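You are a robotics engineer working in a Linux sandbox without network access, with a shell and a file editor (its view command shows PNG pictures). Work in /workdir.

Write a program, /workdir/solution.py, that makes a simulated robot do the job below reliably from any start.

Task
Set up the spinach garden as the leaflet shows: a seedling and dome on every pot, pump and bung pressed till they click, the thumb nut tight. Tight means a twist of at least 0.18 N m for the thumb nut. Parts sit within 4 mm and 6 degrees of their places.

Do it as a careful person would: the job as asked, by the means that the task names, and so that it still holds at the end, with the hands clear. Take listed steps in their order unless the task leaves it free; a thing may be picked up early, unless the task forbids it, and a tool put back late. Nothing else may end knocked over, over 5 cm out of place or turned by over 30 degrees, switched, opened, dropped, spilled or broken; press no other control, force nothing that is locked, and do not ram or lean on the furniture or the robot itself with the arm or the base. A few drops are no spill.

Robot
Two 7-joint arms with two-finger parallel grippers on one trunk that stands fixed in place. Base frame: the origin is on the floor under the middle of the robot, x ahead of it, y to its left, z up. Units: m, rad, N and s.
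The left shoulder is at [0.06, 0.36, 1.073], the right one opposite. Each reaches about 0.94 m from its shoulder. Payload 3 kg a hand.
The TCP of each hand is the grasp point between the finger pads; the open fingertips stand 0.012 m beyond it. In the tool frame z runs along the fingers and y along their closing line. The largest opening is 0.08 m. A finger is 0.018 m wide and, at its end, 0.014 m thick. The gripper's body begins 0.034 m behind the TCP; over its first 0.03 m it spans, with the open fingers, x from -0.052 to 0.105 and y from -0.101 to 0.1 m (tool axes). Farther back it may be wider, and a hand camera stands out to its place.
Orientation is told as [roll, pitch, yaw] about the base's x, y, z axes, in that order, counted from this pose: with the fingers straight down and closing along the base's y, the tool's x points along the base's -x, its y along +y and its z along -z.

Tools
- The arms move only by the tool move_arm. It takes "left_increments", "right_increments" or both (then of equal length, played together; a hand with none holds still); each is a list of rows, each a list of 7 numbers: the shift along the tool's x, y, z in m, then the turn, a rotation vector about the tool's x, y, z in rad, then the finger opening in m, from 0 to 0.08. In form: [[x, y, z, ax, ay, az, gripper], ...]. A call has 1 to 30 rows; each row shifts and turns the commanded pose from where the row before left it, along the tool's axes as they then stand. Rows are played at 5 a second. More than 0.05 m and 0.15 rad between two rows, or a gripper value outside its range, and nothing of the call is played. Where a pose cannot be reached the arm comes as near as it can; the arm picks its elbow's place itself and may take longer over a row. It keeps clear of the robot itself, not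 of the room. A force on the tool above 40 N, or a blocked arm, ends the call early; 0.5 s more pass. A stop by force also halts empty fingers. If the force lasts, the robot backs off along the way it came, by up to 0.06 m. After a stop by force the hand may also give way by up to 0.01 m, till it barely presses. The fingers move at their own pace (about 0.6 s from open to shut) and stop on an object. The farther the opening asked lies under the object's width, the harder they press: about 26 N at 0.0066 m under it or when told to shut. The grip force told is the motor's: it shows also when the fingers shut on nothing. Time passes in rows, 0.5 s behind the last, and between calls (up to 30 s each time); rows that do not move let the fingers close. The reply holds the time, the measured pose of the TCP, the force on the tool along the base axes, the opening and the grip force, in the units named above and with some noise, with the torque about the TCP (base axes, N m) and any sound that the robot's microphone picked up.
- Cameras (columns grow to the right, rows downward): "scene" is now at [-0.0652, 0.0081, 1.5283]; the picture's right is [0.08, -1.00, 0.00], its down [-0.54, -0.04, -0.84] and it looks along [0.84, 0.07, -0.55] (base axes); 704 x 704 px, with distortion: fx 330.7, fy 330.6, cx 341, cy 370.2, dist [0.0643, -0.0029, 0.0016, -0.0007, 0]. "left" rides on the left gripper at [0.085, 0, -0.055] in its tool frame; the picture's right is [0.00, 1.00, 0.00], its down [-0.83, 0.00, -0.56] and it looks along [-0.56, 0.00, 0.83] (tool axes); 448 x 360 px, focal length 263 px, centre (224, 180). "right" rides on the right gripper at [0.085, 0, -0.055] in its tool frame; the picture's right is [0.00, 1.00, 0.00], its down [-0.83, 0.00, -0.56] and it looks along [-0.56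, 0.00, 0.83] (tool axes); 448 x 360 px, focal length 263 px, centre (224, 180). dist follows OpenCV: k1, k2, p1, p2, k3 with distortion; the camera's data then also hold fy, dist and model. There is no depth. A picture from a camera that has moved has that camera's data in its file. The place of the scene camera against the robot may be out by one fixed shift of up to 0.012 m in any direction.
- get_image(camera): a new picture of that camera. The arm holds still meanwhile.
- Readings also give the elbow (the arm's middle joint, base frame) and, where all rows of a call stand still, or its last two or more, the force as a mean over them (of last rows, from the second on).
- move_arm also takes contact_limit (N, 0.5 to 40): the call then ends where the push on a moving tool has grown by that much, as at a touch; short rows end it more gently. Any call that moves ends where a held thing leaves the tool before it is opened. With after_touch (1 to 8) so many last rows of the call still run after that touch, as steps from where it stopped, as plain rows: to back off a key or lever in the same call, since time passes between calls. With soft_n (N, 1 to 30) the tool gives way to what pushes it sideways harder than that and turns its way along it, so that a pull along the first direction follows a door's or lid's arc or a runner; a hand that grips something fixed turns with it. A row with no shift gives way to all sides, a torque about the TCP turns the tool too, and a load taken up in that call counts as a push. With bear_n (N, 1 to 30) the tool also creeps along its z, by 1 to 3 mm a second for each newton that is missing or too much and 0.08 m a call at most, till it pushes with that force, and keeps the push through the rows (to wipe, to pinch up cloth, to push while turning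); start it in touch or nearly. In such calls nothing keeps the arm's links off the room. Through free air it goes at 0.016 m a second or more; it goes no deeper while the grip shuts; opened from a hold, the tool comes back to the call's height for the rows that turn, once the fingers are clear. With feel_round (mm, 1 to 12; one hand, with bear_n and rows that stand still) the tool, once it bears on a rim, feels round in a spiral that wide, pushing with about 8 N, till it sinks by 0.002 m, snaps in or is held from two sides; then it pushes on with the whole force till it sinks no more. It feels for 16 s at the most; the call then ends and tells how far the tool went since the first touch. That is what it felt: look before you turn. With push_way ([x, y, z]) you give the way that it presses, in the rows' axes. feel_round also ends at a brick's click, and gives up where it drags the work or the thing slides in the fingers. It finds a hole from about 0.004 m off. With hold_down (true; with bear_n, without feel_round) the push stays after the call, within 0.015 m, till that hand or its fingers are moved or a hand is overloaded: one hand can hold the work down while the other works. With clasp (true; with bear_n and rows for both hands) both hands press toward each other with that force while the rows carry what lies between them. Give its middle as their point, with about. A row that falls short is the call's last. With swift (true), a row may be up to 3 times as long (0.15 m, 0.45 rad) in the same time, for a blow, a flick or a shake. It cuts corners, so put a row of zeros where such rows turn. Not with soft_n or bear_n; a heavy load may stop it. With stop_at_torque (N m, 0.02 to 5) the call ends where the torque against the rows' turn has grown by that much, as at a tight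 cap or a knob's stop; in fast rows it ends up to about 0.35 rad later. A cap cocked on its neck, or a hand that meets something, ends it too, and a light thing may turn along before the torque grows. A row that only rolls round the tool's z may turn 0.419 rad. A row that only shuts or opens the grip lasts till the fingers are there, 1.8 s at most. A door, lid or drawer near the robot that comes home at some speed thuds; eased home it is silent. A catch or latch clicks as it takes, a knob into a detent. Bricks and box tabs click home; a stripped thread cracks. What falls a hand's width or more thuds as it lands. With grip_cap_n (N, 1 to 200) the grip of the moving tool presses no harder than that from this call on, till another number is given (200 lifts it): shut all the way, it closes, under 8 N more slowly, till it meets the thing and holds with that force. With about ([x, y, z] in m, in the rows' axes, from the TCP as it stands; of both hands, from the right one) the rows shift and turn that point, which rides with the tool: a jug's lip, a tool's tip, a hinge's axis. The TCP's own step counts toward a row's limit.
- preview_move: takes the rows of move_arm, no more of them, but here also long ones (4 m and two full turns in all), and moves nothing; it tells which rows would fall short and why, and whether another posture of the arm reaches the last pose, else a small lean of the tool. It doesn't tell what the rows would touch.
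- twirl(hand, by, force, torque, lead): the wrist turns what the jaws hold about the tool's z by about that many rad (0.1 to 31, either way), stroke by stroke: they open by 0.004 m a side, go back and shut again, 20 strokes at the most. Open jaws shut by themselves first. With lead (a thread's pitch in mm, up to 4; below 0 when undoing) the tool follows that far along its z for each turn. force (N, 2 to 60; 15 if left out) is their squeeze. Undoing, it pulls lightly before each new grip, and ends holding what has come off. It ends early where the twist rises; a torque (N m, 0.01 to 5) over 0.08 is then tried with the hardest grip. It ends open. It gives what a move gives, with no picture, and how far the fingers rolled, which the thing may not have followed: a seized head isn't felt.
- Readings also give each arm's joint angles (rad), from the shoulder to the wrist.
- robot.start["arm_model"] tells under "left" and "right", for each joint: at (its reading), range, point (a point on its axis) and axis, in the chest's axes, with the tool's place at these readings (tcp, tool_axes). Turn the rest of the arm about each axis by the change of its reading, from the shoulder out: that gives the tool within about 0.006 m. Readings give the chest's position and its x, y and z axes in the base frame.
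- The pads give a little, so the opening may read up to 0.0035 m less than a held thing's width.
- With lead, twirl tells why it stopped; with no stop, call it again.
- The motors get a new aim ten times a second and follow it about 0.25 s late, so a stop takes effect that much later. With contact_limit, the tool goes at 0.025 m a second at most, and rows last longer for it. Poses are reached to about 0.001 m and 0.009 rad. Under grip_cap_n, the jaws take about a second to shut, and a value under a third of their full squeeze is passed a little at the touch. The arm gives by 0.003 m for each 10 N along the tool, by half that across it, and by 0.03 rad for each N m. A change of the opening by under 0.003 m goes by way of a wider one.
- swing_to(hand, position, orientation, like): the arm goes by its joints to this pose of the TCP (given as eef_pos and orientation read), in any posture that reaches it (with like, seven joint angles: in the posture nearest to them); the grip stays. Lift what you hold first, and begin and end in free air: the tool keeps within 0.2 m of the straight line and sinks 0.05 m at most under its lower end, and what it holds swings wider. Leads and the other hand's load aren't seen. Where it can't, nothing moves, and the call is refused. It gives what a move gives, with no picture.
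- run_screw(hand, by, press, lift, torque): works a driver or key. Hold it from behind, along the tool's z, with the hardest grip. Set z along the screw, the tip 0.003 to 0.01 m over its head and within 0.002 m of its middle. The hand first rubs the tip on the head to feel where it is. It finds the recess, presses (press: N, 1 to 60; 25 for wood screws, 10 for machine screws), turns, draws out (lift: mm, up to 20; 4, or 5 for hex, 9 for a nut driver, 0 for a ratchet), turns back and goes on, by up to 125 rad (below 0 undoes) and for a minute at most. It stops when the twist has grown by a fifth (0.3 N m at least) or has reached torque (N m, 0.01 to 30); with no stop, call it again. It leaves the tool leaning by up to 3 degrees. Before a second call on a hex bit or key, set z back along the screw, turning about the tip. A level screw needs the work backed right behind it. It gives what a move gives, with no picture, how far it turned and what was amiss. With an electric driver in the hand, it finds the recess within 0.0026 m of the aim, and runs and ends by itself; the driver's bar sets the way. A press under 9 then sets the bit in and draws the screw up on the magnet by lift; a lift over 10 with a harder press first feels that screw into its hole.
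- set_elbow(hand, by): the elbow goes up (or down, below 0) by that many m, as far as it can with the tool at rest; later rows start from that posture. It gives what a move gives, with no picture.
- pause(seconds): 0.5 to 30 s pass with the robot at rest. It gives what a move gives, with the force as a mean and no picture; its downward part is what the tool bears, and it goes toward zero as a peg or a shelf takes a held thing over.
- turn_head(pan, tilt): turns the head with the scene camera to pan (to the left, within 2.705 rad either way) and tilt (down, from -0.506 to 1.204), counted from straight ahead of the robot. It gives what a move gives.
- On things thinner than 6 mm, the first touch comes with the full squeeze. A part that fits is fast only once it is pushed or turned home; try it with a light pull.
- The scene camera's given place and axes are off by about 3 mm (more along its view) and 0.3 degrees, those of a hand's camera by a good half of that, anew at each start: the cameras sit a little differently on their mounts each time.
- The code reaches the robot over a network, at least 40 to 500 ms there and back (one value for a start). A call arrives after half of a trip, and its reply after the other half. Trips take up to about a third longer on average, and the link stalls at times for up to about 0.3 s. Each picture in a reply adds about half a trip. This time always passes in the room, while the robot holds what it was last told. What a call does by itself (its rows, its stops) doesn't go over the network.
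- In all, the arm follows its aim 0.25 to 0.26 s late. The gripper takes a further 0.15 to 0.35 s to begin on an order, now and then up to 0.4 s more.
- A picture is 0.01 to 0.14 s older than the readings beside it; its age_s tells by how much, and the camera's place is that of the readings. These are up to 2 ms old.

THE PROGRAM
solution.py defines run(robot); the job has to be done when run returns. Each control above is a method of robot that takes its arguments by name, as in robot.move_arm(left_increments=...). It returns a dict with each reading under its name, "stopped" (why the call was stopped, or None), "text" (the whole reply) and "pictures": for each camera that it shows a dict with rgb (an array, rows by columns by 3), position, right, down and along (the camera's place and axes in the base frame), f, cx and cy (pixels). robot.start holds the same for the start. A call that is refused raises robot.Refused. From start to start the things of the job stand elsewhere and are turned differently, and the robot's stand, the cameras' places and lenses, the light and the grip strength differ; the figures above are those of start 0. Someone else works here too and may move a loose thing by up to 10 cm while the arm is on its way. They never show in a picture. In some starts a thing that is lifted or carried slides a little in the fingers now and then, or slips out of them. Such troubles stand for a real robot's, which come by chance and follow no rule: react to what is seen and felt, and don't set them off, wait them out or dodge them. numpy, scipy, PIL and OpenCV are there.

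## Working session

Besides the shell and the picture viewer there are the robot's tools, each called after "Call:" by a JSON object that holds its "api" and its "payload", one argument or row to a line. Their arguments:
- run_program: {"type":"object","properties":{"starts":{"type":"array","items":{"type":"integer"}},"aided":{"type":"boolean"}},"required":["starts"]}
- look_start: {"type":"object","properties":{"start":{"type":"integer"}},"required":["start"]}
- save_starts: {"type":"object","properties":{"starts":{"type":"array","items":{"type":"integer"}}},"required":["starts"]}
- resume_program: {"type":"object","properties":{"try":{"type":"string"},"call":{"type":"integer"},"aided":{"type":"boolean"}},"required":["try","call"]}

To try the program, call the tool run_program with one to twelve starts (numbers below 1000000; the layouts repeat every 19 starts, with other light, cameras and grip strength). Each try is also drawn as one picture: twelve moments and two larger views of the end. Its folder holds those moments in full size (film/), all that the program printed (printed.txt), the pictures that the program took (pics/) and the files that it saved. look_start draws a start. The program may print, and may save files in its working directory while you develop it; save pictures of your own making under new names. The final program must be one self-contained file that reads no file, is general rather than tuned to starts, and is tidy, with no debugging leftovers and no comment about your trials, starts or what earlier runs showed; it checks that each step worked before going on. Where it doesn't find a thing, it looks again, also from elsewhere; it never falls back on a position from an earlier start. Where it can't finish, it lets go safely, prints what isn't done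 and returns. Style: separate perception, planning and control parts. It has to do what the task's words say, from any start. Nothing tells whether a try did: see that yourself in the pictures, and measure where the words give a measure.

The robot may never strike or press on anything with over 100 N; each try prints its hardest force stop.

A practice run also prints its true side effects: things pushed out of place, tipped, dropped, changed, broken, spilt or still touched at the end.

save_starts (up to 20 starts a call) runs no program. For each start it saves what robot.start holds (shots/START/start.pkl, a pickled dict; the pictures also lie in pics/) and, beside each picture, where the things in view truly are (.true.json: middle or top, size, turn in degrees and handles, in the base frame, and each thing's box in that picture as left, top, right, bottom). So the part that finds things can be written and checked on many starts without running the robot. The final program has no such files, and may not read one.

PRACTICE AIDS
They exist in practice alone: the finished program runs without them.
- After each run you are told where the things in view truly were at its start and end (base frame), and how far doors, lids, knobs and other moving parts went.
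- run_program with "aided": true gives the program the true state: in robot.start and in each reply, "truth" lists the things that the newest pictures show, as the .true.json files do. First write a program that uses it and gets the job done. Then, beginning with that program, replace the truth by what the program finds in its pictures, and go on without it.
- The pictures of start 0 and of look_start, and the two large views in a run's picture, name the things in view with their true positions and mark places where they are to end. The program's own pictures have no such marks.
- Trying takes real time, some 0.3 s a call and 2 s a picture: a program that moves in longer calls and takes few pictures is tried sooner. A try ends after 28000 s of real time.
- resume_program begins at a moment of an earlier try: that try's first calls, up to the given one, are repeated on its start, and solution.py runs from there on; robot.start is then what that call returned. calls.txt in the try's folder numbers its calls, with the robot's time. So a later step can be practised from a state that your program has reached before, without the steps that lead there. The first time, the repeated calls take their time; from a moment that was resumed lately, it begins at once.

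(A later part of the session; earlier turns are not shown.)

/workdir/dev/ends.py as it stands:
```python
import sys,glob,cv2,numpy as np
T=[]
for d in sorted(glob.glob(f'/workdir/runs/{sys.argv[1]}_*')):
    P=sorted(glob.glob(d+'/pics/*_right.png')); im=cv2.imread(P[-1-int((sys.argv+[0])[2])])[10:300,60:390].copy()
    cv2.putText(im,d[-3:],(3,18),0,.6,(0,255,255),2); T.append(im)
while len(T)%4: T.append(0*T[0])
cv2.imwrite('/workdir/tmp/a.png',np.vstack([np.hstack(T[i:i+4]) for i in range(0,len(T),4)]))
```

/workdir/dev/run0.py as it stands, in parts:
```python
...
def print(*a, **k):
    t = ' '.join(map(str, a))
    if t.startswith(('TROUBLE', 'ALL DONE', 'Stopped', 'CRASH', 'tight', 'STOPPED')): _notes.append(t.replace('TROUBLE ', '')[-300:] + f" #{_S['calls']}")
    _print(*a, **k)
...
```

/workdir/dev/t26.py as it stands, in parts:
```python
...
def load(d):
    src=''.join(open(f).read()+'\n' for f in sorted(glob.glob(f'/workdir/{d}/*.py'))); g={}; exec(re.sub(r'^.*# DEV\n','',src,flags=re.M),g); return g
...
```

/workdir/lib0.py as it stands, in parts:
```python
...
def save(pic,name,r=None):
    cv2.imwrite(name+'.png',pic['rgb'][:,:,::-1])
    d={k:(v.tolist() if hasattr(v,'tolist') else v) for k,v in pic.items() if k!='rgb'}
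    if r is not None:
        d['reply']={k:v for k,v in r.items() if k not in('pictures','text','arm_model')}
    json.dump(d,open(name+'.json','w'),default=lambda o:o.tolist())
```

Call:
{"api": "run_program", "payload": {
  "starts": [174,175,176,177,178,179,180,181,182,183,184,185],
  "aided": false
}}

```text
start 174: the program ran to its end; ended at 756 s after 417 calls; force stops 0; side effects: none; picture: runs/059_start174/film.png
truly, at the start (base frame, m): garden tank middle [0.83, 0.046, 0.778], turned -91.0 degrees; planting deck middle [0.698, 0.35, 0.77], turned -85.0 degrees; net pot middle [0.62, -0.173, 0.77], turned -90.0 degrees; spinach seedling middle [0.687, -0.173, 0.781], turned -90.0 degrees; seedling dome middle [0.755, -0.173, 0.773], turned -90.0 degrees; net pot middle [0.62, -0.241, 0.77], turned -90.0 degrees; spinach seedling middle [0.687, -0.241, 0.781], turned -90.0 degrees; seedling dome middle [0.755, -0.241, 0.773], turned -90.0 degrees; net pot middle [0.62, -0.309, 0.77], turned -90.0 degrees; spinach seedling middle [0.687, -0.309, 0.781], turned -90.0 degrees; seedling dome middle [0.755, -0.309, 0.773], turned -90.0 degrees; net pot middle [0.62, -0.377, 0.77], turned -90.0 degrees; spinach seedling middle [0.687, -0.377, 0.781], turned -90.0 degrees; seedling dome middle [0.755, -0.377, 0.773], turned -90.0 degrees; level stick middle [0.823, -0.173, 0.781], turned -90.0 degrees; lamp post middle [0.89, -0.275, 0.85], turned -90.0 degrees
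truly, at the end (base frame, m): garden tank middle [0.67, 0.015, 0.778], turned -89.0 degrees; planting deck middle [0.655, 0.016, 0.82], turned -88.0 degrees; net pot middle [0.673, 0.1, 0.804], turned -89.0 degrees; spinach seedling middle [0.673, 0.101, 0.819], turned -89.0 degrees; seedling dome middle [0.674, 0.1, 0.842], turned -88.0 degrees; net pot middle [0.674, 0.045, 0.804], turned -89.0 degrees; spinach seedling middle [0.674, 0.046, 0.819], turned -89.0 degrees; seedling dome middle [0.674, 0.045, 0.842], turned -89.0 degrees; net pot middle [0.676, -0.011, 0.804], turned -89.0 degrees; spinach seedling middle [0.677, -0.01, 0.819], turned -88.0 degrees; seedling dome middle [0.677, -0.011, 0.842], turned -88.0 degrees; net pot middle [0.678, -0.067, 0.804], turned -89.0 degrees; spinach seedling middle [0.677, -0.066, 0.819], turned -89.0 degrees; seedling dome middle [0.678, -0.066, 0.842], turned -89.0 degrees; level stick middle [0.616, 0.089, 0.797], turned -88.0 degrees; lamp post middle [0.74, 0.017, 0.868], turned -89.0 degrees
The garden is set up.

start 175: the program ran to its end; ended at 988 s after 489 calls; force stops 0; side effects: none; picture: runs/059_start175/film.png
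truly, at the start (base frame, m): garden tank middle [0.818, 0.033, 0.778], turned -63.0 degrees; planting deck middle [0.704, 0.342, 0.77], turned -89.0 degrees; net pot middle [0.609, -0.219, 0.77], turned -90.0 degrees; spinach seedling middle [0.676, -0.219, 0.781], turned -90.0 degrees; seedling dome middle [0.744, -0.219, 0.773], turned -90.0 degrees; net pot middle [0.609, -0.287, 0.77], turned -90.0 degrees; spinach seedling middle [0.676, -0.287, 0.781], turned -90.0 degrees; seedling dome middle [0.744, -0.287, 0.773], turned -90.0 degrees; net pot middle [0.609, -0.355, 0.77], turned -90.0 degrees; spinach seedling middle [0.676, -0.355, 0.781], turned -90.0 degrees; seedling dome middle [0.744, -0.355, 0.773], turned -90.0 degrees; net pot middle [0.609, -0.423, 0.77], turned -90.0 degrees; spinach seedling middle [0.676, -0.423, 0.781], turned -90.0 degrees; seedling dome middle [0.744, -0.423, 0.773], turned -90.0 degrees; level stick middle [0.812, -0.219, 0.781], turned -90.0 degrees; lamp post middle [0.879, -0.321, 0.85], turned -90.0 degrees
truly, at the end (base frame, m): garden tank middle [0.655, -0.032, 0.778], turned -89.0 degrees; planting deck middle [0.64, -0.031, 0.82], turned -89.0 degrees; net pot middle [0.658, 0.053, 0.804], turned -89.0 degrees; spinach seedling middle [0.658, 0.054, 0.819], turned -90.0 degrees; seedling dome middle [0.658, 0.052, 0.842], turned -89.0 degrees; net pot middle [0.659, -0.003, 0.804], turned -89.0 degrees; spinach seedling middle [0.659, -0.002, 0.819], turned -89.0 degrees; seedling dome middle [0.658, -0.003, 0.842], turned -89.0 degrees; net pot middle [0.66, -0.059, 0.804], turned -90.0 degrees; spinach seedling middle [0.66, -0.058, 0.819], turned -89.0 degrees; seedling dome middle [0.66, -0.059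, 0.842], turned -89.0 degrees; net pot middle [0.66, -0.115, 0.804], turned -90.0 degrees; spinach seedling middle [0.66, -0.116, 0.819], turned -88.0 degrees; seedling dome middle [0.66, -0.116, 0.842], turned -89.0 degrees; level stick middle [0.601, 0.043, 0.797], turned -90.0 degrees; lamp post middle [0.725, -0.031, 0.868], turned -89.0 degrees
Mishap with the pump: it slipped out of the fingers.
Mishap with the pump: it slipped out of the fingers.
Mishap with the seedling 4: it slipped out of the fingers.
The garden is set up.

start 176: the program ran to its end; ended at 725 s after 438 calls; force stops 0; side effects: none; picture: runs/059_start176/film.png
truly, at the start (base frame, m): garden tank middle [0.856, 0.009, 0.778], turned -93.0 degrees; planting deck middle [0.678, 0.343, 0.77], turned -90.0 degrees; net pot middle [0.618, -0.174, 0.77], turned -93.0 degrees; spinach seedling middle [0.685, -0.178, 0.781], turned -93.0 degrees; seedling dome middle [0.753, -0.182, 0.773], turned -93.0 degrees; net pot middle [0.614, -0.242, 0.77], turned -93.0 degrees; spinach seedling middle [0.681, -0.246, 0.781], turned -93.0 degrees; seedling dome middle [0.749, -0.25, 0.773], turned -93.0 degrees; net pot middle [0.61, -0.31, 0.77], turned -93.0 degrees; spinach seedling middle [0.677, -0.314, 0.781], turned -93.0 degrees; seedling dome middle [0.745, -0.318, 0.773], turned -93.0 degrees; net pot middle [0.606, -0.378, 0.77], turned -93.0 degrees; spinach seedling middle [0.673, -0.382, 0.781], turned -93.0 degrees; seedling dome middle [0.741, -0.386, 0.773], turned -93.0 degrees; level stick middle [0.821, -0.186, 0.781], turned -93.0 degrees; lamp post middle [0.882, -0.292, 0.85], turned -93.0 degrees
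truly, at the end (base frame, m): garden tank middle [0.66, 0.01, 0.778], turned -91.0 degrees; planting deck middle [0.644, 0.01, 0.82], turned -91.0 degrees; net pot middle [0.666, 0.094, 0.804], turned -91.0 degrees; spinach seedling middle [0.666, 0.095, 0.819], turned -91.0 degrees; seedling dome middle [0.666, 0.095, 0.842], turned -91.0 degrees; net pot middle [0.665, 0.038, 0.804], turned -91.0 degrees; spinach seedling middle [0.665, 0.038, 0.819], turned -91.0 degrees; seedling dome middle [0.666, 0.037, 0.842], turned -91.0 degrees; net pot middle [0.665, -0.018, 0.804], turned -102.0 degrees; spinach seedling middle [0.665, -0.018, 0.819], turned -91.0 degrees; seedling dome middle [0.665, -0.018, 0.842], turned -91.0 degrees; net pot middle [0.663, -0.074, 0.804], turned -91.0 degrees; spinach seedling middle [0.664, -0.073, 0.819], turned -91.0 degrees; seedling dome middle [0.663, -0.074, 0.842], turned -91.0 degrees; level stick middle [0.609, 0.086, 0.797], turned -91.0 degrees; lamp post middle [0.73, 0.008, 0.868], turned -91.0 degrees
The garden is set up.

start 177: the program ran to its end; ended at 717 s after 429 calls; force stops 0; side effects: none; picture: runs/059_start177/film.png
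truly, at the start (base frame, m): garden tank middle [0.85, 0.014, 0.778], turned -86.0 degrees; planting deck middle [0.686, 0.343, 0.77], turned -99.0 degrees; net pot middle [0.62, -0.173, 0.77], turned -90.0 degrees; spinach seedling middle [0.687, -0.173, 0.781], turned -90.0 degrees; seedling dome middle [0.755, -0.173, 0.773], turned -90.0 degrees; net pot middle [0.62, -0.241, 0.77], turned -90.0 degrees; spinach seedling middle [0.687, -0.241, 0.781], turned -90.0 degrees; seedling dome middle [0.755, -0.241, 0.773], turned -90.0 degrees; net pot middle [0.62, -0.309, 0.77], turned -90.0 degrees; spinach seedling middle [0.687, -0.309, 0.781], turned -90.0 degrees; seedling dome middle [0.755, -0.309, 0.773], turned -90.0 degrees; net pot middle [0.62, -0.377, 0.77], turned -90.0 degrees; spinach seedling middle [0.687, -0.377, 0.781], turned -90.0 degrees; seedling dome middle [0.755, -0.377, 0.773], turned -90.0 degrees; level stick middle [0.823, -0.173, 0.781], turned -90.0 degrees; lamp post middle [0.89, -0.275, 0.85], turned -90.0 degrees
truly, at the end (base frame, m): garden tank middle [0.667, 0.017, 0.778], turned -92.0 degrees; planting deck middle [0.652, 0.018, 0.82], turned -92.0 degrees; net pot middle [0.675, 0.101, 0.804], turned -92.0 degrees; spinach seedling middle [0.675, 0.102, 0.819], turned -92.0 degrees; seedling dome middle [0.675, 0.101, 0.842], turned -92.0 degrees; net pot middle [0.673, 0.046, 0.804], turned -93.0 degrees; spinach seedling middle [0.673, 0.047, 0.819], turned -92.0 degrees; seedling dome middle [0.672, 0.046, 0.842], turned -93.0 degrees; net pot middle [0.671, -0.01, 0.804], turned -92.0 degrees; spinach seedling middle [0.67, -0.009, 0.819], turned -92.0 degrees; seedling dome middle [0.672, -0.011, 0.842],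 turned -92.0 degrees; net pot middle [0.669, -0.067, 0.804], turned -92.0 degrees; spinach seedling middle [0.669, -0.067, 0.819], turned -92.0 degrees; seedling dome middle [0.669, -0.068, 0.842], turned -92.0 degrees; level stick middle [0.617, 0.095, 0.797], turned -92.0 degrees; lamp post middle [0.738, 0.014, 0.868], turned -92.0 degrees
The garden is set up.

start 178: the program ran to its end; ended at 785 s after 440 calls; force stops 0; side effects: none; picture: runs/059_start178/film.png
truly, at the start (base frame, m): garden tank middle [0.819, 0.011, 0.778], turned -109.0 degrees; planting deck middle [0.682, 0.333, 0.77], turned -88.0 degrees; net pot middle [0.615, -0.204, 0.77], turned -89.0 degrees; spinach seedling middle [0.682, -0.203, 0.781], turned -89.0 degrees; seedling dome middle [0.75, -0.202, 0.773], turned -89.0 degrees; net pot middle [0.616, -0.272, 0.77], turned -89.0 degrees; spinach seedling middle [0.683, -0.271, 0.781], turned -89.0 degrees; seedling dome middle [0.751, -0.27, 0.773], turned -89.0 degrees; net pot middle [0.617, -0.34, 0.77], turned -89.0 degrees; spinach seedling middle [0.684, -0.339, 0.781], turned -89.0 degrees; seedling dome middle [0.752, -0.338, 0.773], turned -89.0 degrees; net pot middle [0.618, -0.408, 0.77], turned -89.0 degrees; spinach seedling middle [0.685, -0.407, 0.781], turned -89.0 degrees; seedling dome middle [0.753, -0.406, 0.773], turned -89.0 degrees; level stick middle [0.818, -0.201, 0.781], turned -89.0 degrees; lamp post middle [0.887, -0.302, 0.85], turned -89.0 degrees
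truly, at the end (base frame, m): garden tank middle [0.664, 0.003, 0.778], turned -89.0 degrees; planting deck middle [0.648, 0.004, 0.82], turned -89.0 degrees; net pot middle [0.667, 0.088, 0.804], turned -89.0 degrees; spinach seedling middle [0.668, 0.088, 0.819], turned -89.0 degrees; seedling dome middle [0.667, 0.087, 0.842], turned -89.0 degrees; net pot middle [0.667, 0.033, 0.804], turned -89.0 degrees; spinach seedling middle [0.667, 0.033, 0.819], turned -89.0 degrees; seedling dome middle [0.668, 0.032, 0.842], turned -89.0 degrees; net pot middle [0.668, -0.024, 0.804], turned -89.0 degrees; spinach seedling middle [0.668, -0.023, 0.819], turned -89.0 degrees; seedling dome middle [0.668, -0.024, 0.842], turned -89.0 degrees; net pot middle [0.669, -0.08, 0.804], turned -89.0 degrees; spinach seedling middle [0.668, -0.079, 0.819], turned -89.0 degrees; seedling dome middle [0.669, -0.078, 0.842], turned -89.0 degrees; level stick middle [0.609, 0.078, 0.797], turned -89.0 degrees; lamp post middle [0.734, 0.004, 0.868], turned -89.0 degrees
Mishap with the seedling 1: it does not sit in its place.
The garden is set up.

start 179: the program ran to its end; ended at 841 s after 421 calls; force stops 0; side effects: none; picture: runs/059_start179/film.png
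truly, at the start (base frame, m): garden tank middle [0.848, 0.023, 0.778], turned -91.0 degrees; planting deck middle [0.684, 0.315, 0.77], turned -88.0 degrees; net pot middle [0.61, -0.159, 0.77], turned -91.0 degrees; spinach seedling middle [0.677, -0.16, 0.781], turned -91.0 degrees; seedling dome middle [0.745, -0.161, 0.773], turned -91.0 degrees; net pot middle [0.609, -0.227, 0.77], turned -91.0 degrees; spinach seedling middle [0.676, -0.228, 0.781], turned -91.0 degrees; seedling dome middle [0.744, -0.229, 0.773], turned -91.0 degrees; net pot middle [0.608, -0.295, 0.77], turned -91.0 degrees; spinach seedling middle [0.675, -0.296, 0.781], turned -91.0 degrees; seedling dome middle [0.743, -0.297, 0.773], turned -91.0 degrees; net pot middle [0.607, -0.363, 0.77], turned -91.0 degrees; spinach seedling middle [0.674, -0.364, 0.781], turned -91.0 degrees; seedling dome middle [0.742, -0.365, 0.773], turned -91.0 degrees; level stick middle [0.813, -0.162, 0.781], turned -91.0 degrees; lamp post middle [0.878, -0.265, 0.85], turned -91.0 degrees
truly, at the end (base frame, m): garden tank middle [0.655, 0.024, 0.778], turned -90.0 degrees; planting deck middle [0.641, 0.024, 0.82], turned -90.0 degrees; net pot middle [0.661, 0.108, 0.804], turned -90.0 degrees; spinach seedling middle [0.661, 0.109, 0.819], turned -90.0 degrees; seedling dome middle [0.662, 0.109, 0.842], turned -90.0 degrees; net pot middle [0.661, 0.052, 0.804], turned -90.0 degrees; spinach seedling middle [0.661, 0.053, 0.819], turned -90.0 degrees; seedling dome middle [0.66, 0.052, 0.842], turned -90.0 degrees; net pot middle [0.66, -0.004, 0.804], turned -90.0 degrees; spinach seedling middle [0.661, -0.003, 0.819], turned -90.0 degrees; seedling dome middle [0.66, -0.004, 0.842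], turned -90.0 degrees; net pot middle [0.66, -0.06, 0.804], turned -90.0 degrees; spinach seedling middle [0.661, -0.059, 0.819], turned -90.0 degrees; seedling dome middle [0.66, -0.06, 0.842], turned -90.0 degrees; level stick middle [0.603, 0.099, 0.797], turned -89.0 degrees; lamp post middle [0.726, 0.024, 0.868], turned -90.0 degrees
The garden is set up.

start 180: the program ran to its end; ended at 842 s after 431 calls; force stops 0; side effects: none; picture: runs/059_start180/film.png
truly, at the start (base frame, m): garden tank middle [0.875, 0.02, 0.778], turned -89.0 degrees; planting deck middle [0.683, 0.34, 0.77], turned -100.0 degrees; net pot middle [0.618, -0.163, 0.77], turned -93.0 degrees; spinach seedling middle [0.685, -0.166, 0.781], turned -93.0 degrees; seedling dome middle [0.752, -0.169, 0.773], turned -93.0 degrees; net pot middle [0.614, -0.231, 0.77], turned -93.0 degrees; spinach seedling middle [0.681, -0.234, 0.781], turned -93.0 degrees; seedling dome middle [0.749, -0.237, 0.773], turned -93.0 degrees; net pot middle [0.611, -0.299, 0.77], turned -93.0 degrees; spinach seedling middle [0.678, -0.302, 0.781], turned -93.0 degrees; seedling dome middle [0.746, -0.305, 0.773], turned -93.0 degrees; net pot middle [0.608, -0.367, 0.77], turned -93.0 degrees; spinach seedling middle [0.675, -0.37, 0.781], turned -93.0 degrees; seedling dome middle [0.743, -0.373, 0.773], turned -93.0 degrees; level stick middle [0.82, -0.173, 0.781], turned -93.0 degrees; lamp post middle [0.882, -0.278, 0.85], turned -93.0 degrees
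truly, at the end (base frame, m): garden tank middle [0.659, 0.019, 0.778], turned -93.0 degrees; planting deck middle [0.645, 0.02, 0.82], turned -93.0 degrees; net pot middle [0.669, 0.103, 0.804], turned -93.0 degrees; spinach seedling middle [0.669, 0.103, 0.819], turned -93.0 degrees; seedling dome middle [0.669, 0.103, 0.842], turned -93.0 degrees; net pot middle [0.666, 0.046, 0.804], turned -93.0 degrees; spinach seedling middle [0.666, 0.047, 0.819], turned -93.0 degrees; seedling dome middle [0.667, 0.046, 0.842], turned -93.0 degrees; net pot middle [0.663, -0.01, 0.804], turned -93.0 degrees; spinach seedling middle [0.663, -0.009, 0.819], turned -93.0 degrees; seedling dome middle [0.663, -0.01, 0.842], turned -92.0 degrees; net pot middle [0.661, -0.064, 0.804], turned -92.0 degrees; spinach seedling middle [0.661, -0.064, 0.819], turned -93.0 degrees; seedling dome middle [0.661, -0.065, 0.842], turned -92.0 degrees; level stick middle [0.611, 0.096, 0.797], turned -93.0 degrees; lamp post middle [0.73, 0.016, 0.868], turned -93.0 degrees
The garden is set up.

start 181: the program ran to its end; ended at 791 s after 442 calls; force stops 0; side effects: none; picture: runs/059_start181/film.png
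truly, at the start (base frame, m): garden tank middle [0.837, -0.014, 0.778], turned -106.0 degrees; planting deck middle [0.699, 0.348, 0.77], turned -93.0 degrees; net pot middle [0.616, -0.211, 0.77], turned -90.0 degrees; spinach seedling middle [0.683, -0.211, 0.781], turned -90.0 degrees; seedling dome middle [0.751, -0.211, 0.773], turned -90.0 degrees; net pot middle [0.615, -0.279, 0.77], turned -90.0 degrees; spinach seedling middle [0.682, -0.279, 0.781], turned -90.0 degrees; seedling dome middle [0.75, -0.279, 0.773], turned -90.0 degrees; net pot middle [0.615, -0.347, 0.77], turned -90.0 degrees; spinach seedling middle [0.682, -0.347, 0.781], turned -90.0 degrees; seedling dome middle [0.75, -0.347, 0.773], turned -90.0 degrees; net pot middle [0.615, -0.415, 0.77], turned -90.0 degrees; spinach seedling middle [0.682, -0.415, 0.781], turned -90.0 degrees; seedling dome middle [0.75, -0.415, 0.773], turned -90.0 degrees; level stick middle [0.819, -0.211, 0.781], turned -90.0 degrees; lamp post middle [0.885, -0.313, 0.85], turned -90.0 degrees
truly, at the end (base frame, m): garden tank middle [0.666, -0.016, 0.778], turned -91.0 degrees; planting deck middle [0.651, -0.016, 0.82], turned -91.0 degrees; net pot middle [0.673, 0.068, 0.804], turned -92.0 degrees; spinach seedling middle [0.673, 0.068, 0.819], turned -91.0 degrees; seedling dome middle [0.674, 0.068, 0.842], turned -91.0 degrees; net pot middle [0.672, 0.012, 0.804], turned -92.0 degrees; spinach seedling middle [0.672, 0.013, 0.819], turned -91.0 degrees; seedling dome middle [0.673, 0.011, 0.842], turned -91.0 degrees; net pot middle [0.669, -0.044, 0.804], turned -91.0 degrees; spinach seedling middle [0.669, -0.043, 0.819], turned -91.0 degrees; seedling dome middle [0.669, -0.043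, 0.842], turned -91.0 degrees; net pot middle [0.669, -0.101, 0.804], turned -91.0 degrees; spinach seedling middle [0.669, -0.1, 0.819], turned -91.0 degrees; seedling dome middle [0.668, -0.101, 0.842], turned -91.0 degrees; level stick middle [0.614, 0.06, 0.797], turned -92.0 degrees; lamp post middle [0.736, -0.018, 0.868], turned -91.0 degrees
Mishap with the lamp: it slipped out of the fingers.
The garden is set up.

start 182: the program ran to its end; ended at 890 s after 432 calls; force stops 0; side effects: none; picture: runs/059_start182/film.png
truly, at the start (base frame, m): garden tank middle [0.843, 0.012, 0.778], turned -98.0 degrees; planting deck middle [0.687, 0.354, 0.77], turned -86.0 degrees; net pot middle [0.602, -0.198, 0.77], turned -90.0 degrees; spinach seedling middle [0.669, -0.197, 0.781], turned -90.0 degrees; seedling dome middle [0.737, -0.197, 0.773], turned -90.0 degrees; net pot middle [0.603, -0.266, 0.77], turned -90.0 degrees; spinach seedling middle [0.67, -0.265, 0.781], turned -90.0 degrees; seedling dome middle [0.738, -0.265, 0.773], turned -90.0 degrees; net pot middle [0.603, -0.334, 0.77], turned -90.0 degrees; spinach seedling middle [0.67, -0.333, 0.781], turned -90.0 degrees; seedling dome middle [0.738, -0.333, 0.773], turned -90.0 degrees; net pot middle [0.604, -0.402, 0.77], turned -90.0 degrees; spinach seedling middle [0.671, -0.401, 0.781], turned -90.0 degrees; seedling dome middle [0.739, -0.401, 0.773], turned -90.0 degrees; level stick middle [0.805, -0.196, 0.781], turned -90.0 degrees; lamp post middle [0.873, -0.298, 0.85], turned -90.0 degrees
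truly, at the end (base frame, m): garden tank middle [0.649, -0.003, 0.778], turned -89.0 degrees; planting deck middle [0.634, -0.004, 0.82], turned -89.0 degrees; net pot middle [0.654, 0.081, 0.804], turned -91.0 degrees; spinach seedling middle [0.655, 0.081, 0.819], turned -89.0 degrees; seedling dome middle [0.654, 0.08, 0.842], turned -89.0 degrees; net pot middle [0.654, 0.023, 0.804], turned -104.0 degrees; spinach seedling middle [0.655, 0.024, 0.819], turned -89.0 degrees; seedling dome middle [0.655, 0.023, 0.842], turned -89.0 degrees; net pot middle [0.654, -0.031, 0.804], turned -89.0 degrees; spinach seedling middle [0.654, -0.031, 0.819], turned -89.0 degrees; seedling dome middle [0.655, -0.032, 0.842], turned -89.0 degrees; net pot middle [0.655, -0.088, 0.804], turned -89.0 degrees; spinach seedling middle [0.654, -0.088, 0.819], turned -89.0 degrees; seedling dome middle [0.656, -0.089, 0.842], turned -89.0 degrees; level stick middle [0.596, 0.07, 0.797], turned -87.0 degrees; lamp post middle [0.72, -0.002, 0.868], turned -89.0 degrees
The garden is set up.

start 183: the program ran to its end; ended at 832 s after 444 calls; force stops 0; side effects: none; picture: runs/059_start183/film.png
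truly, at the start (base frame, m): garden tank middle [0.85, 0.053, 0.778], turned -90.0 degrees; planting deck middle [0.669, 0.351, 0.77], turned -90.0 degrees; net pot middle [0.62, -0.173, 0.77], turned -90.0 degrees; spinach seedling middle [0.687, -0.173, 0.781], turned -90.0 degrees; seedling dome middle [0.755, -0.173, 0.773], turned -90.0 degrees; net pot middle [0.62, -0.241, 0.77], turned -90.0 degrees; spinach seedling middle [0.687, -0.241, 0.781], turned -90.0 degrees; seedling dome middle [0.755, -0.241, 0.773], turned -90.0 degrees; net pot middle [0.62, -0.309, 0.77], turned -90.0 degrees; spinach seedling middle [0.687, -0.309, 0.781], turned -90.0 degrees; seedling dome middle [0.755, -0.309, 0.773], turned -90.0 degrees; net pot middle [0.62, -0.377, 0.77], turned -90.0 degrees; spinach seedling middle [0.687, -0.377, 0.781], turned -90.0 degrees; seedling dome middle [0.755, -0.377, 0.773], turned -90.0 degrees; level stick middle [0.823, -0.173, 0.781], turned -90.0 degrees; lamp post middle [0.89, -0.275, 0.85], turned -90.0 degrees
truly, at the end (base frame, m): garden tank middle [0.668, 0.02, 0.778], turned -90.0 degrees; planting deck middle [0.653, 0.02, 0.82], turned -90.0 degrees; net pot middle [0.673, 0.104, 0.804], turned -90.0 degrees; spinach seedling middle [0.674, 0.105, 0.819], turned -90.0 degrees; seedling dome middle [0.673, 0.103, 0.842], turned -84.0 degrees; net pot middle [0.674, 0.049, 0.804], turned -90.0 degrees; spinach seedling middle [0.674, 0.05, 0.819], turned -90.0 degrees; seedling dome middle [0.673, 0.048, 0.842], turned -90.0 degrees; net pot middle [0.674, -0.007, 0.804], turned -90.0 degrees; spinach seedling middle [0.674, -0.006, 0.819], turned -90.0 degrees; seedling dome middle [0.674, -0.008, 0.842],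 turned -90.0 degrees; net pot middle [0.673, -0.064, 0.804], turned -107.0 degrees; spinach seedling middle [0.674, -0.064, 0.819], turned -90.0 degrees; seedling dome middle [0.674, -0.065, 0.842], turned -90.0 degrees; level stick middle [0.616, 0.095, 0.797], turned -90.0 degrees; lamp post middle [0.738, 0.02, 0.868], turned -90.0 degrees
The garden is set up.

start 184: the program ran to its end; ended at 748 s after 417 calls; force stops 0; side effects: none; picture: runs/059_start184/film.png
truly, at the start (base frame, m): garden tank middle [0.8, 0.026, 0.778], turned -94.0 degrees; planting deck middle [0.702, 0.323, 0.77], turned -90.0 degrees; net pot middle [0.62, -0.173, 0.77], turned -90.0 degrees; spinach seedling middle [0.687, -0.173, 0.781], turned -90.0 degrees; seedling dome middle [0.755, -0.173, 0.773], turned -90.0 degrees; net pot middle [0.62, -0.241, 0.77], turned -90.0 degrees; spinach seedling middle [0.687, -0.241, 0.781], turned -90.0 degrees; seedling dome middle [0.755, -0.241, 0.773], turned -90.0 degrees; net pot middle [0.62, -0.309, 0.77], turned -90.0 degrees; spinach seedling middle [0.687, -0.309, 0.781], turned -90.0 degrees; seedling dome middle [0.755, -0.309, 0.773], turned -90.0 degrees; net pot middle [0.62, -0.377, 0.77], turned -90.0 degrees; spinach seedling middle [0.687, -0.377, 0.781], turned -90.0 degrees; seedling dome middle [0.755, -0.377, 0.773], turned -90.0 degrees; level stick middle [0.823, -0.173, 0.781], turned -90.0 degrees; lamp post middle [0.89, -0.275, 0.85], turned -90.0 degrees
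truly, at the end (base frame, m): garden tank middle [0.667, 0.016, 0.778], turned -90.0 degrees; planting deck middle [0.652, 0.016, 0.82], turned -90.0 degrees; net pot middle [0.673, 0.1, 0.804], turned -90.0 degrees; spinach seedling middle [0.673, 0.101, 0.819], turned -90.0 degrees; seedling dome middle [0.672, 0.1, 0.842], turned -90.0 degrees; net pot middle [0.672, 0.044, 0.804], turned -90.0 degrees; spinach seedling middle [0.673, 0.045, 0.819], turned -90.0 degrees; seedling dome middle [0.673, 0.043, 0.842], turned -90.0 degrees; net pot middle [0.672, -0.012, 0.804], turned -90.0 degrees; spinach seedling middle [0.672, -0.011, 0.819], turned -90.0 degrees; seedling dome middle [0.672, -0.013, 0.842], turned -90.0 degrees; net pot middle [0.673, -0.067, 0.804], turned -90.0 degrees; spinach seedling middle [0.673, -0.066, 0.819], turned -90.0 degrees; seedling dome middle [0.673, -0.068, 0.842], turned -90.0 degrees; level stick middle [0.615, 0.091, 0.797], turned -91.0 degrees; lamp post middle [0.738, 0.015, 0.868], turned -90.0 degrees
The garden is set up.

start 185: the program ran to its end; ended at 878 s after 517 calls; force stops 0; side effects: none; picture: runs/059_start185/film.png
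truly, at the start (base frame, m): garden tank middle [0.837, 0.052, 0.778], turned -89.0 degrees; planting deck middle [0.692, 0.356, 0.77], turned -91.0 degrees; net pot middle [0.603, -0.204, 0.77], turned -81.0 degrees; spinach seedling middle [0.669, -0.193, 0.781], turned -81.0 degrees; seedling dome middle [0.736, -0.182, 0.773], turned -81.0 degrees; net pot middle [0.614, -0.271, 0.77], turned -81.0 degrees; spinach seedling middle [0.68, -0.261, 0.781], turned -81.0 degrees; seedling dome middle [0.747, -0.25, 0.773], turned -81.0 degrees; net pot middle [0.625, -0.338, 0.77], turned -81.0 degrees; spinach seedling middle [0.691, -0.328, 0.781], turned -81.0 degrees; seedling dome middle [0.758, -0.317, 0.773], turned -81.0 degrees; net pot middle [0.636, -0.406, 0.77], turned -81.0 degrees; spinach seedling middle [0.702, -0.395, 0.781], turned -81.0 degrees; seedling dome middle [0.769, -0.384, 0.773], turned -81.0 degrees; level stick middle [0.803, -0.171, 0.781], turned -81.0 degrees; lamp post middle [0.886, -0.261, 0.85], turned -81.0 degrees
truly, at the end (base frame, m): garden tank middle [0.665, 0.0, 0.778], turned -88.0 degrees; planting deck middle [0.651, 0.0, 0.82], turned -88.0 degrees; net pot middle [0.669, 0.085, 0.804], turned -88.0 degrees; spinach seedling middle [0.669, 0.085, 0.819], turned -87.0 degrees; seedling dome middle [0.669, 0.084, 0.842], turned -88.0 degrees; net pot middle [0.671, 0.028, 0.804], turned -88.0 degrees; spinach seedling middle [0.671, 0.029, 0.819], turned -88.0 degrees; seedling dome middle [0.671, 0.028, 0.842], turned -88.0 degrees; net pot middle [0.672, -0.028, 0.804], turned -88.0 degrees; spinach seedling middle [0.672, -0.027, 0.819], turned -88.0 degrees; seedling dome middle [0.673, -0.029, 0.842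], turned -88.0 degrees; net pot middle [0.675, -0.084, 0.804], turned -87.0 degrees; spinach seedling middle [0.675, -0.083, 0.819], turned -87.0 degrees; seedling dome middle [0.675, -0.084, 0.842], turned -88.0 degrees; level stick middle [0.611, 0.073, 0.797], turned -86.0 degrees; lamp post middle [0.736, 0.003, 0.868], turned -88.0 degrees
Mishap with the lamp: it does not go in.
The garden is set up.
```

```bash
cd /workdir; python3 dev/ends.py 059; ls runs/059_start176; cat runs/059_start176/printed.txt | head -20; grep -h -i -c "stop" runs/059_start1*/calls.txt
```

```text
calls.txt
film
film.png
pics
printed.txt
solution.py
The garden is set up.
0
0
0
0
0
0
0
0
0
0
0
0
```

View /workdir/tmp/a.png

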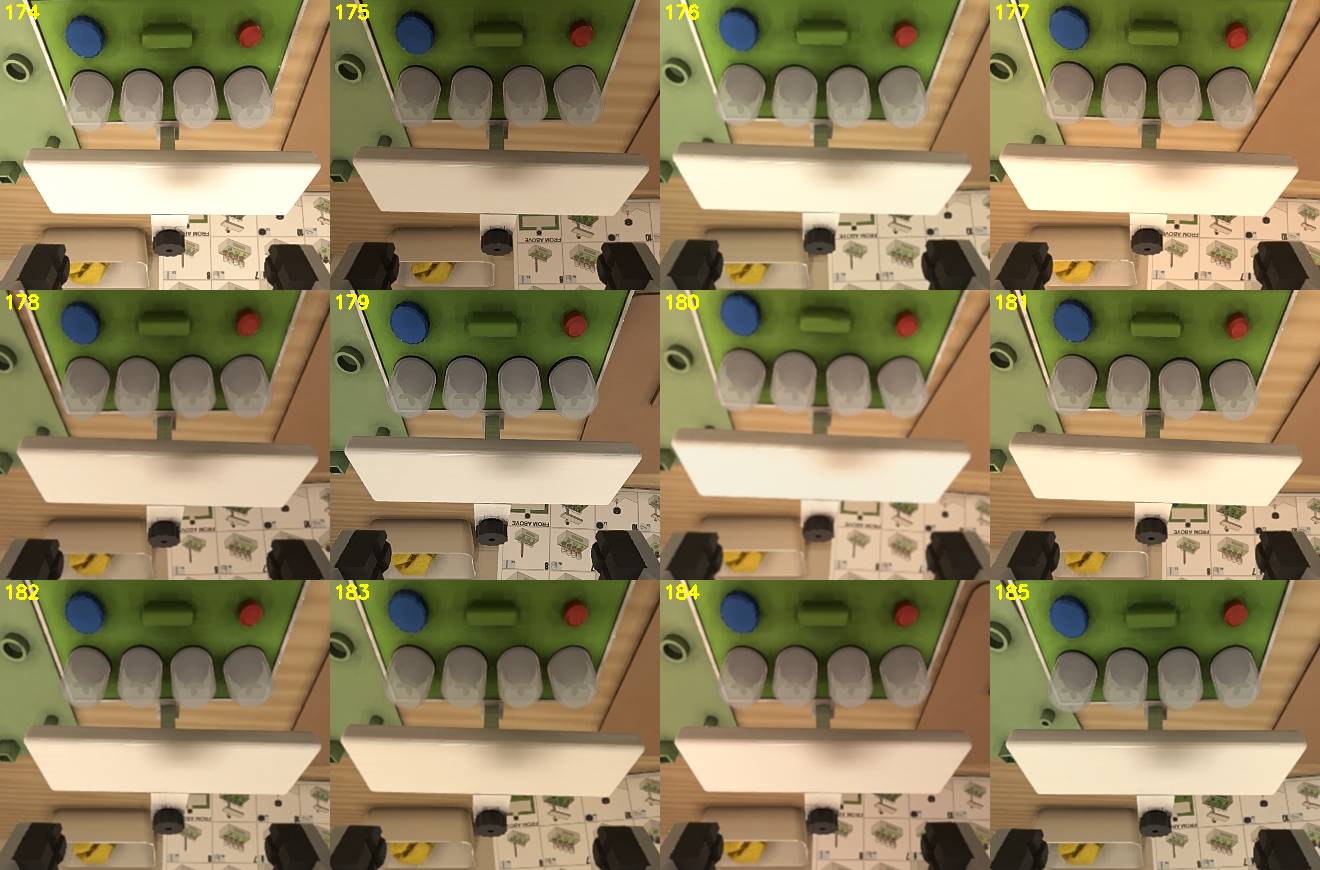

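```bash
cd /workdir; head -c 1500 runs/059_start176/calls.txt; echo; cat dev/sum.sh dev/story.sh | head -40; for n in $(seq 174 185); do echo $n clicks $(grep -c -i click runs/059_start$n/calls.txt) thud $(grep -c -i thud runs/059_start$n/calls.txt) crack $(grep -c -i crack runs/059_start$n/calls.txt); done
```

```text
1 5.9 s move_arm
2 7.5 s move_arm
3 9.5 s move_arm
4 14.2 s move_arm
5 14.3 s get_image
6 15.4 s move_arm
7 17.4 s move_arm
8 22.3 s move_arm
9 23.1 s move_arm
10 24.0 s move_arm
11 26.0 s move_arm
12 26.1 s get_image
13 30.5 s move_arm
14 33.4 s move_arm
15 35.1 s move_arm
16 38.0 s move_arm
17 38.1 s get_image
18 38.9 s move_arm
19 40.7 s move_arm
20 41.8 s move_arm
21 41.9 s get_image
22 42.9 s move_arm
23 42.9 s get_image
24 48.2 s move_arm
25 48.2 s get_image
26 49.9 s move_arm
27 53.6 s move_arm
28 54.7 s move_arm
29 55.9 s move_arm
30 58.7 s move_arm
31 60.2 s move_arm
32 62.2 s move_arm
33 62.2 s get_image
34 64.3 s move_arm
35 65.8 s move_arm
36 68.4 s move_arm
37 68.4 s get_image
38 69.4 s move_arm
39 71.4 s move_arm
40 72.5 s move_arm
41 72.6 s get_image
42 73.6 s move_arm
43 73.6 s get_image
44 78.0 s move_arm
45 78.0 s get_image
46 78.1 s get_image
47 79.1 s move_arm
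48 81.5 s move_arm
49 82.2 s move_arm
50 82.3 s get_image
51 83.1 s move_arm
52 87.4 s move_arm
53 88.5 s move_arm
54 89.7 s move_arm
55 89.8 s get_image
56 92.5 s move_arm
57 94.1 s move_arm
58 96.0 s move_arm
59 99.4 s move_arm
60 101.1 s move_arm
61 104.2 s move_arm
62 104.3 s get_image
63 105.1 s move_arm
64 106.6 s move_arm
65 107.8 s move_arm
66 107.8 s get_image
67 109.0 s move_arm
68 109.0 s get_image
69 113.7 s move_arm
70 113.8 s get_image
71 114.9 s move_arm
72 117.7 s move_arm
73 118.4 s move_arm
74 118.4 s get_image
75 119.2 s move_arm
76 122.4 s move_arm
77 123.1 s move_arm
78 123.2 s g
#!/bin/bash
# sum.sh RUNPREFIX : troubles, misses, slides per try
for d in /workdir/runs/$1*; do echo "--- $(basename $d)"; awk '/^== /{st=$0; sub(/== /,"",st); sub(/ \(after.*/,"",st)} /^missed/{c[st]++} /^TROUBLE|^FAILED|Trouble:|Error|ALL DONE|TRUE|^tight/{print substr($0,1,120) " " k} /^ *slid /{print st, r, $0, k} /^ *rest /{r=$2} /search r180/{if(st!="") h[st]++} /^ *#[0-9]/{k=$1} END{s=""; for(n in c) s=s n " x" c[n] "; "; t=""; for(n in h) t=t n " x" h[n] "; "; print "misses: " s " hunts: " t " calls " k}' $d/printed.txt | uniq; done
#!/bin/bash
# story.sh RUN : outline of a try
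for d in /workdir/runs/$1*; do echo "--- $(basename $d)"; grep -E '^(== |-- |TROUBLE|FAILED|ALL DONE|CRASH|STOPPED|   TRUE|    neighbours.*(\(|\[.[a-z]))|set_elbow|Error' $d/printed.txt | sed -e 's/  */ /g' -e 's/ (after call \([0-9]*\))/ #\1/' | uniq | awk '/^== /{if(n>1||b~/TROUBLE|hunt/) printf "%s", b; b=$0"\n"; n=0; next} {b=b $0"\n"; n++} END{printf "%s", b}' | cut -c1-${2:-150}; done
174 clicks 0 thud 0 crack 0
175 clicks 0 thud 0 crack 0
176 clicks 0 thud 0 crack 0
177 clicks 0 thud 0 crack 0
178 clicks 0 thud 0 crack 0
179 clicks 0 thud 0 crack 0
180 clicks 0 thud 0 crack 0
181 clicks 0 thud 0 crack 0
182 clicks 0 thud 0 crack 0
183 clicks 0 thud 0 crack 0
184 clicks 0 thud 0 crack 0
185 clicks 0 thud 0 crack 0
```

```bash
cd /workdir; grep -n -i "0\.18\|TIGHT\|def tighten" solution.py | head; grep -n "^POT\|^DOME\|^SEEDLING" -A4 solution.py | head -50; ls runs/059_start176/pics | tail -5; ls runs/059_start176/film
```

```text
1066:        on_table = [self.work_place() @ upright(x, y) for x in (-0.01, 0.02, 0.18) for y in (0.0, -0.04, 0.04)]
1521:            found = search(view, shape, guess, 0.18 * wider, turn * wider)
1580:                found = search(view, shape, guess, 0.18, turn, covers, ground)
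1820:        """Turns the held nut as far as the wrist goes, slowly once the twist rises; True if it gets tight."""
1834:    def tighten(self, step, seat):
1835:        """Screws the nut down stroke by stroke till it is tight; if it binds on the way, it is turned back a little."""
1841:            tight = self.turn_stroke(arm)
1843:            if tight:
1854:        raise Trouble("it does not get tight")
1917:            self.tighten(step, seat)
252:POT_HOLES = [(20, y) for y in (84, 28, -28, -84)]
253-STICK_HOLE, BUNG_HOLE, DECK_HANDLE = (-38, 75), (-38, -75), (-38, 0)
254-CRADLE, SOCKET, LAMP_HOLE = (-36, 0), (87, 0), (68, 0)
255-RIM_HEIGHT, LEDGE_HEIGHT, DECK_TOP = 76, 66, 74
256-
--
290:POT = Shape("pot", [Round(0, 0, 14.4, 15.9, 0, 32.2, "bs"), Round(0, 0, 23.4, 23.4, 32.2, 35.1, "tb"),
291-                    Round(0, 0, 17.2, 17.2, 35.1, 45, "ts"), Round(0, 0, 13.3, 13.3, 3, 45, "t", hole=True)],
292-            "black", ring(15, 45), is_round=True)
293:SEEDLING = Shape("seedling", [Round(0, 0, 8.7, 10.9, 0.7, 5, "b"), Round(0, 0, 10.9, 12, 5, 51, "ts")],
294-                 "brown", ring(0, 42, 1) + ring(5, 40, 4), is_round=True)
295-LEAVES = Shape("leaves", [Round(0, 0, 15, 15, 56, 66)], "green",
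296-               [spot for radius in (1, 3, 6, 9, 12) for z in (56, 59, 62, 65) for spot in ring(radius, z, 12)])
297:DOME = Shape("dome", [Round(0, 0, 22.2, 21.8, 0, 44, "bs"), Round(0, 0, 21.8, 16.1, 44, 50, "ts")],
298-             "pale", ring(9, 50), is_round=True, inner=[Round(0, 0, 19.1, 19.1, 0, 44, "b")])
299-POST = Shape("post", [Block(0, 0, 17.5, 17.5, 0, 175.4, "tbs"), Block(0, 0, 11.7, 11.7, 175.4, 191.7, "ts"),
300-                      Round(0, 0, 3, 3, 191.7, 204.5, "s")])
301-NUT = Shape("thumb nut", [Round(0, 0, 7, 7, 0, 3.5), Round(0, 0, 14.4, 14.4, 3.5, 16, "tbs"),
--
1005:SEEDLING_SEAT, DOME_SEAT, LAMP_SEAT = POT_SEAT + 3, POT_SEAT + 35.1, POST_SEAT + 175.4
1006-NUT_SEAT = LAMP_SEAT + 18
1007-
1008-
1009-class Step:
472_right.png
475_right.json
475_right.png
483_right.json
483_right.png
00_0s.png
01_31s.png
02_69s.png
03_94s.png
04_122s.png
05_162s.png
06_230s.png
07_291s.png
08_367s.png
09_462s.png
10_634s.png
11_725s.png
```

```bash
cd /workdir; sed -n 1785,1925p solution.py
```

```text
                return seat.moved(*self.pot_offset(view, step, held)) if step.shape in (SEEDLING, DOME) else seat
        raise Trouble("it does not come to rest over its place")

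    def press_home(self, step, floor):
        """Lowers the held part till it touches, and presses on where that is due; True if it is home."""
        how = step.handling
        arm, clicks = self.arms[how.side], step.shape in (PUMP, BUNG)
        touched = arm.descend((floor + how.entry + 0.003, 3 * MM), (floor + how.entry - 0.003, MM),
                              (floor + 0.003, 3 * MM), (floor - 0.005, MM))
        entered = 2 * MM < arm.pose.p[2] - floor < how.entry - 2.5 * MM and step.shape is not NUT
        if not arm.clicked if clicks else entered:
            touched = arm.descend((floor - 0.010, MM), limit=15 if clicks else 5)
        if clicks:
            return arm.clicked
        if not touched and not arm.descend((floor - 0.012, MM)):
            raise Trouble("nothing bears it in its place")
        return arm.pose.p[2] - floor < (8 * MM if step.shape is NUT else max(2.5 * MM, how.entry / 4))

    def insert(self, step, seat):
        """Lowers the held part into its place, trying round about if it lands on the rim."""
        how = step.handling
        arm, misses, bias = self.arms[how.side], [], np.zeros(2)
        for _ in range(14):
            wanted = next_offset(misses, how.play)
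            seated = self.holding(seat.moved(*(wanted - bias)), 0)
            arm.move(seated.moved(z=how.entry + 0.012), step=0.02)
            if self.press_home(step, seated.p[2]):
                return
            missed = (arm.pose @ self.grip.p - seat.p)[:2]
            bias += 0.6 * (missed - wanted)
            arm.rise(seated.p[2] + (how.hover if step.shape is PUMP else how.entry + 0.012))
            misses = [] if self.check_grip(arm, arm.look()) else misses + [missed]
        raise Trouble("it does not go in")

    def turn_stroke(self, arm):
        """Turns the held nut as far as the wrist goes, slowly once the twist rises; True if it gets tight."""
        free = True
        while (left := heading(arm.pose) - NUT_STROKE[1]) > 0.1:
            if free:
                arm.roll(left, 0.15, NUT_PITCH, stop_at_torque=0.1)
                free = not arm.stopped
            else:
                arm.roll(0.08, 0.04, NUT_PITCH)
            if (twist := arm.twist) > NUT_TWIST:
                arm.play(arm.still(2))
                if twist + arm.twist > 2 * NUT_TWIST:
                    return True
        return False

    def tighten(self, step, seat):
        """Screws the nut down stroke by stroke till it is tight; if it binds on the way, it is turned back a little."""
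        arm, first = self.arms["right"], NUT_STROKE[0]
        axis = (seat.p + (self.layout.tank @ step.seat).p) / 2 + (0, 0, step.handling.point[2])
        gap, binds = (arm.pose @ self.grip.p)[2] - seat.p[2], 0
        for _ in range(24):
            start = heading(arm.pose)
            tight = self.turn_stroke(arm)
            gap = max(0.0, gap - NUT_PITCH * (start - heading(arm.pose)) / (2 * np.pi))
            if tight:
                if gap < 3 * MM or binds == 2:
                    self.square_lamp(arm)
                    return
                binds += 1
                arm.roll(heading(arm.pose) - first, 0.15, NUT_PITCH)
                continue
            arm.set_fingers(step.handling.opening)
            arm.roll(heading(arm.pose) - first, 0.4)
            arm.move(tool_pose(axis + (0, 0, gap), first), rest=2)
            arm.grasp(step.handling.width)
        raise Trouble("it does not get tight")

    def square_lamp(self, arm):
        """Turns post and lamp back within their play, too lightly to undo the nut with which they have turned along."""
        angle = 0.05
        for _ in range(6):
            arm.roll(-angle, 0.02)
            view = arm.look()
            lamp = self.find_lamp(view, [(NUT, upright(*(view.tool.p - (0, 0, 0.017))))])
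            angle = min(self.layout.tank.yaw + LAMP_SPRING - lamp.pose.yaw, 0.03)
            if lamp.match < SURE or angle < 0.008 or arm.twist < -0.07:
                return

    def sits(self, view, step, seat):
        """Whether a view shows a part on its seat."""
        covers = self.layout.things(step)
        seen = self.find_lamp(view, covers) if step.shape is LAMP else fit(view, step.shape, seat, covers=covers)
        least, farthest = {NUT: (0.35, 8 * MM), PUMP: (0.5, 8 * MM)}.get(step.shape, (0.5, 5 * MM))
        return seen.match > least and apart(seen.pose, seat) < farthest

    def let_go(self, step, seat):
        """Lets go of a part in its seat, and looks whether it sits."""
        how, layout = step.handling, self.layout
        arm = self.arms[how.side]
        self.release(step, seat, max(how.opening, self.grasp.opening))
        if step.shape is PUMP:
            self.park(arm)
        if not self.sits(arm.look(), step, seat):
            raise Trouble("it does not sit in its place")
        if step.shape in (PUMP, BUNG) and not arm.clicked:
            raise Trouble("it came loose again")
        if how.side == "left" or step.shape in (POST, NUT):
            self.park(arm)
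        del layout.loose[step]
        layout.fitted.append(step)

    def fit_part(self, step):
        """Takes a part from wherever it is to its seat; False if it first had to be set down for a better grip."""
        how, layout = step.handling, self.layout
        arm = self.arms[how.side]
        if how.side == "left":
            self.fetch_tank()
        self.take_hold(step)
        part, seat = layout.loose[step], layout.tank @ step.seat
        if apart(part, seat) < 4 * MM and part.tilt < 0.06 and part.p[2] < seat.p[2] + how.entry:
            seat = part.at_height(seat.p[2])
            home = step.shape is NUT or self.press_home(step, self.holding(seat, 0).p[2])
        else:
            home = False
        if not home:
            floor = arm.aim.p[2]
            arm.rise(floor + (0.04 if step.shape is POST else 0.015), step=0.008)
            if arm.width < arm.held_width - 2.5 * MM:
                arm.descend((floor - 2 * MM, 2 * MM), limit=2)
                self.release(step, part, self.grasp.opening)
                raise Trouble("it slid in the fingers as it was lifted")
            self.check_grip(arm, arm.look())
            if not self.seating(step)[1] or (0.03 < part.tilt < TOPPLED and how.wobble > 0.2):
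                self.set_down(step)
                return False
            seat = self.carry(step)
            self.insert(step, seat)
        if step.shape is NUT:
            self.tighten(step, seat)
        self.let_go(step, seat)
        return True

    # --- The whole job ---

    def free_hand(self, step):
        """Sets down what the hand holds, or else opens it and draws it back."""
        arm = self.arms[step.handling.side]
```

```bash
cd /workdir; cat > tmp/hd.py <<'E'
import json,glob,sys,numpy as np,os
for n in sys.argv[1:]:
    print('==',n)
    for f in sorted(glob.glob(f'runs/059_start{n}/pics/*_right.json')):
        d=json.load(open(f)); r=np.array(d['right']); p=np.array(d['position']); a=np.array(d['along'])
        k=int(os.path.basename(f)[:3])
        if 95<k<215: print(k, np.round(p,3), 'yaw %.1f'%np.degrees(np.arctan2(-r[0],r[1])), 'rz %.2f'%r[2], 'az %.2f'%a[2])
E
python3 tmp/hd.py 176
```

```text
== 176
96 [0.513 0.087 0.932] yaw -0.7 rz 0.00 az -0.74
100 [0.515 0.089 0.933] yaw -0.7 rz 0.00 az -0.74
107 [0.514 0.087 0.911] yaw -0.7 rz 0.00 az -0.73
110 [ 0.733 -0.248  0.881] yaw -3.3 rz 0.00 az -0.82
114 [ 0.733 -0.248  0.827] yaw -3.3 rz 0.00 az -0.82
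116 [ 0.732 -0.248  0.842] yaw -3.3 rz 0.00 az -0.83
119 [ 0.522 -0.063  0.915] yaw -0.8 rz -0.00 az -0.82
126 [ 0.521 -0.062  0.925] yaw -1.2 rz -0.00 az -0.82
130 [ 0.612 -0.258  0.88 ] yaw 86.7 rz -0.00 az -0.83
135 [ 0.612 -0.259  0.852] yaw 86.7 rz -0.00 az -0.83
137 [ 0.613 -0.259  0.868] yaw 86.7 rz -0.00 az -0.83
139 [0.665 0.009 0.946] yaw 89.1 rz 0.00 az -0.83
145 [0.664 0.008 0.923] yaw 89.1 rz 0.00 az -0.83
147 [ 0.605 -0.326  0.88 ] yaw 86.6 rz 0.00 az -0.83
152 [ 0.608 -0.327  0.852] yaw 86.6 rz 0.00 az -0.83
154 [ 0.609 -0.328  0.868] yaw 86.6 rz 0.00 az -0.83
156 [ 0.664 -0.048  0.942] yaw 89.0 rz 0.00 az -0.82
162 [ 0.663 -0.048  0.923] yaw 89.0 rz 0.00 az -0.83
164 [ 0.605 -0.396  0.881] yaw 87.0 rz 0.00 az -0.83
168 [ 0.605 -0.395  0.852] yaw 87.0 rz -0.00 az -0.83
171 [ 0.605 -0.395  0.868] yaw 87.0 rz -0.00 az -0.83
173 [ 0.665 -0.104  0.942] yaw 89.4 rz 0.00 az -0.82
179 [ 0.663 -0.104  0.922] yaw 89.4 rz 0.00 az -0.83
181 [ 0.6   -0.463  0.88 ] yaw 87.0 rz -0.00 az -0.83
185 [ 0.6   -0.463  0.855] yaw 86.6 rz 0.00 az -0.83
187 [ 0.601 -0.463  0.868] yaw 86.6 rz 0.00 az -0.83
190 [ 0.662 -0.16   0.947] yaw 89.0 rz -0.00 az -0.83
195 [ 0.661 -0.16   0.928] yaw 89.0 rz -0.00 az -0.83
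197 [ 0.68  -0.263  0.905] yaw 86.6 rz 0.00 az -0.83
202 [ 0.68  -0.264  0.859] yaw 86.6 rz 0.00 az -0.83
204 [ 0.68  -0.264  0.874] yaw 86.6 rz 0.00 az -0.83
206 [0.665 0.009 0.956] yaw 89.0 rz -0.00 az -0.83
212 [0.663 0.008 0.953] yaw 89.0 rz -0.00 az -0.83
214 [ 0.675 -0.331  0.909] yaw 86.9 rz -0.00 az -0.83
```

```bash
cd /workdir; python3 - <<'E'
from PIL import Image, ImageDraw
ks=[147,152,154,156,162,164,168,171,173,179,190,195]
W=Image.new('RGB',(448*4,360*3))
for i,k in enumerate(ks):
    im=Image.open(f'runs/059_start176/pics/{k:03d}_right.png').convert('RGB').crop((112,100,336,280)).resize((448,360),Image.LANCZOS)
    im=im.point(lambda v:int(255*(v/255)**0.55))
    ImageDraw.Draw(im).text((4,4),str(k),fill=(255,255,0)); W.paste(im,(448*(i%4),360*(i//4)))
W.save('tmp/b.png')
E
```

```text
(no output)
```

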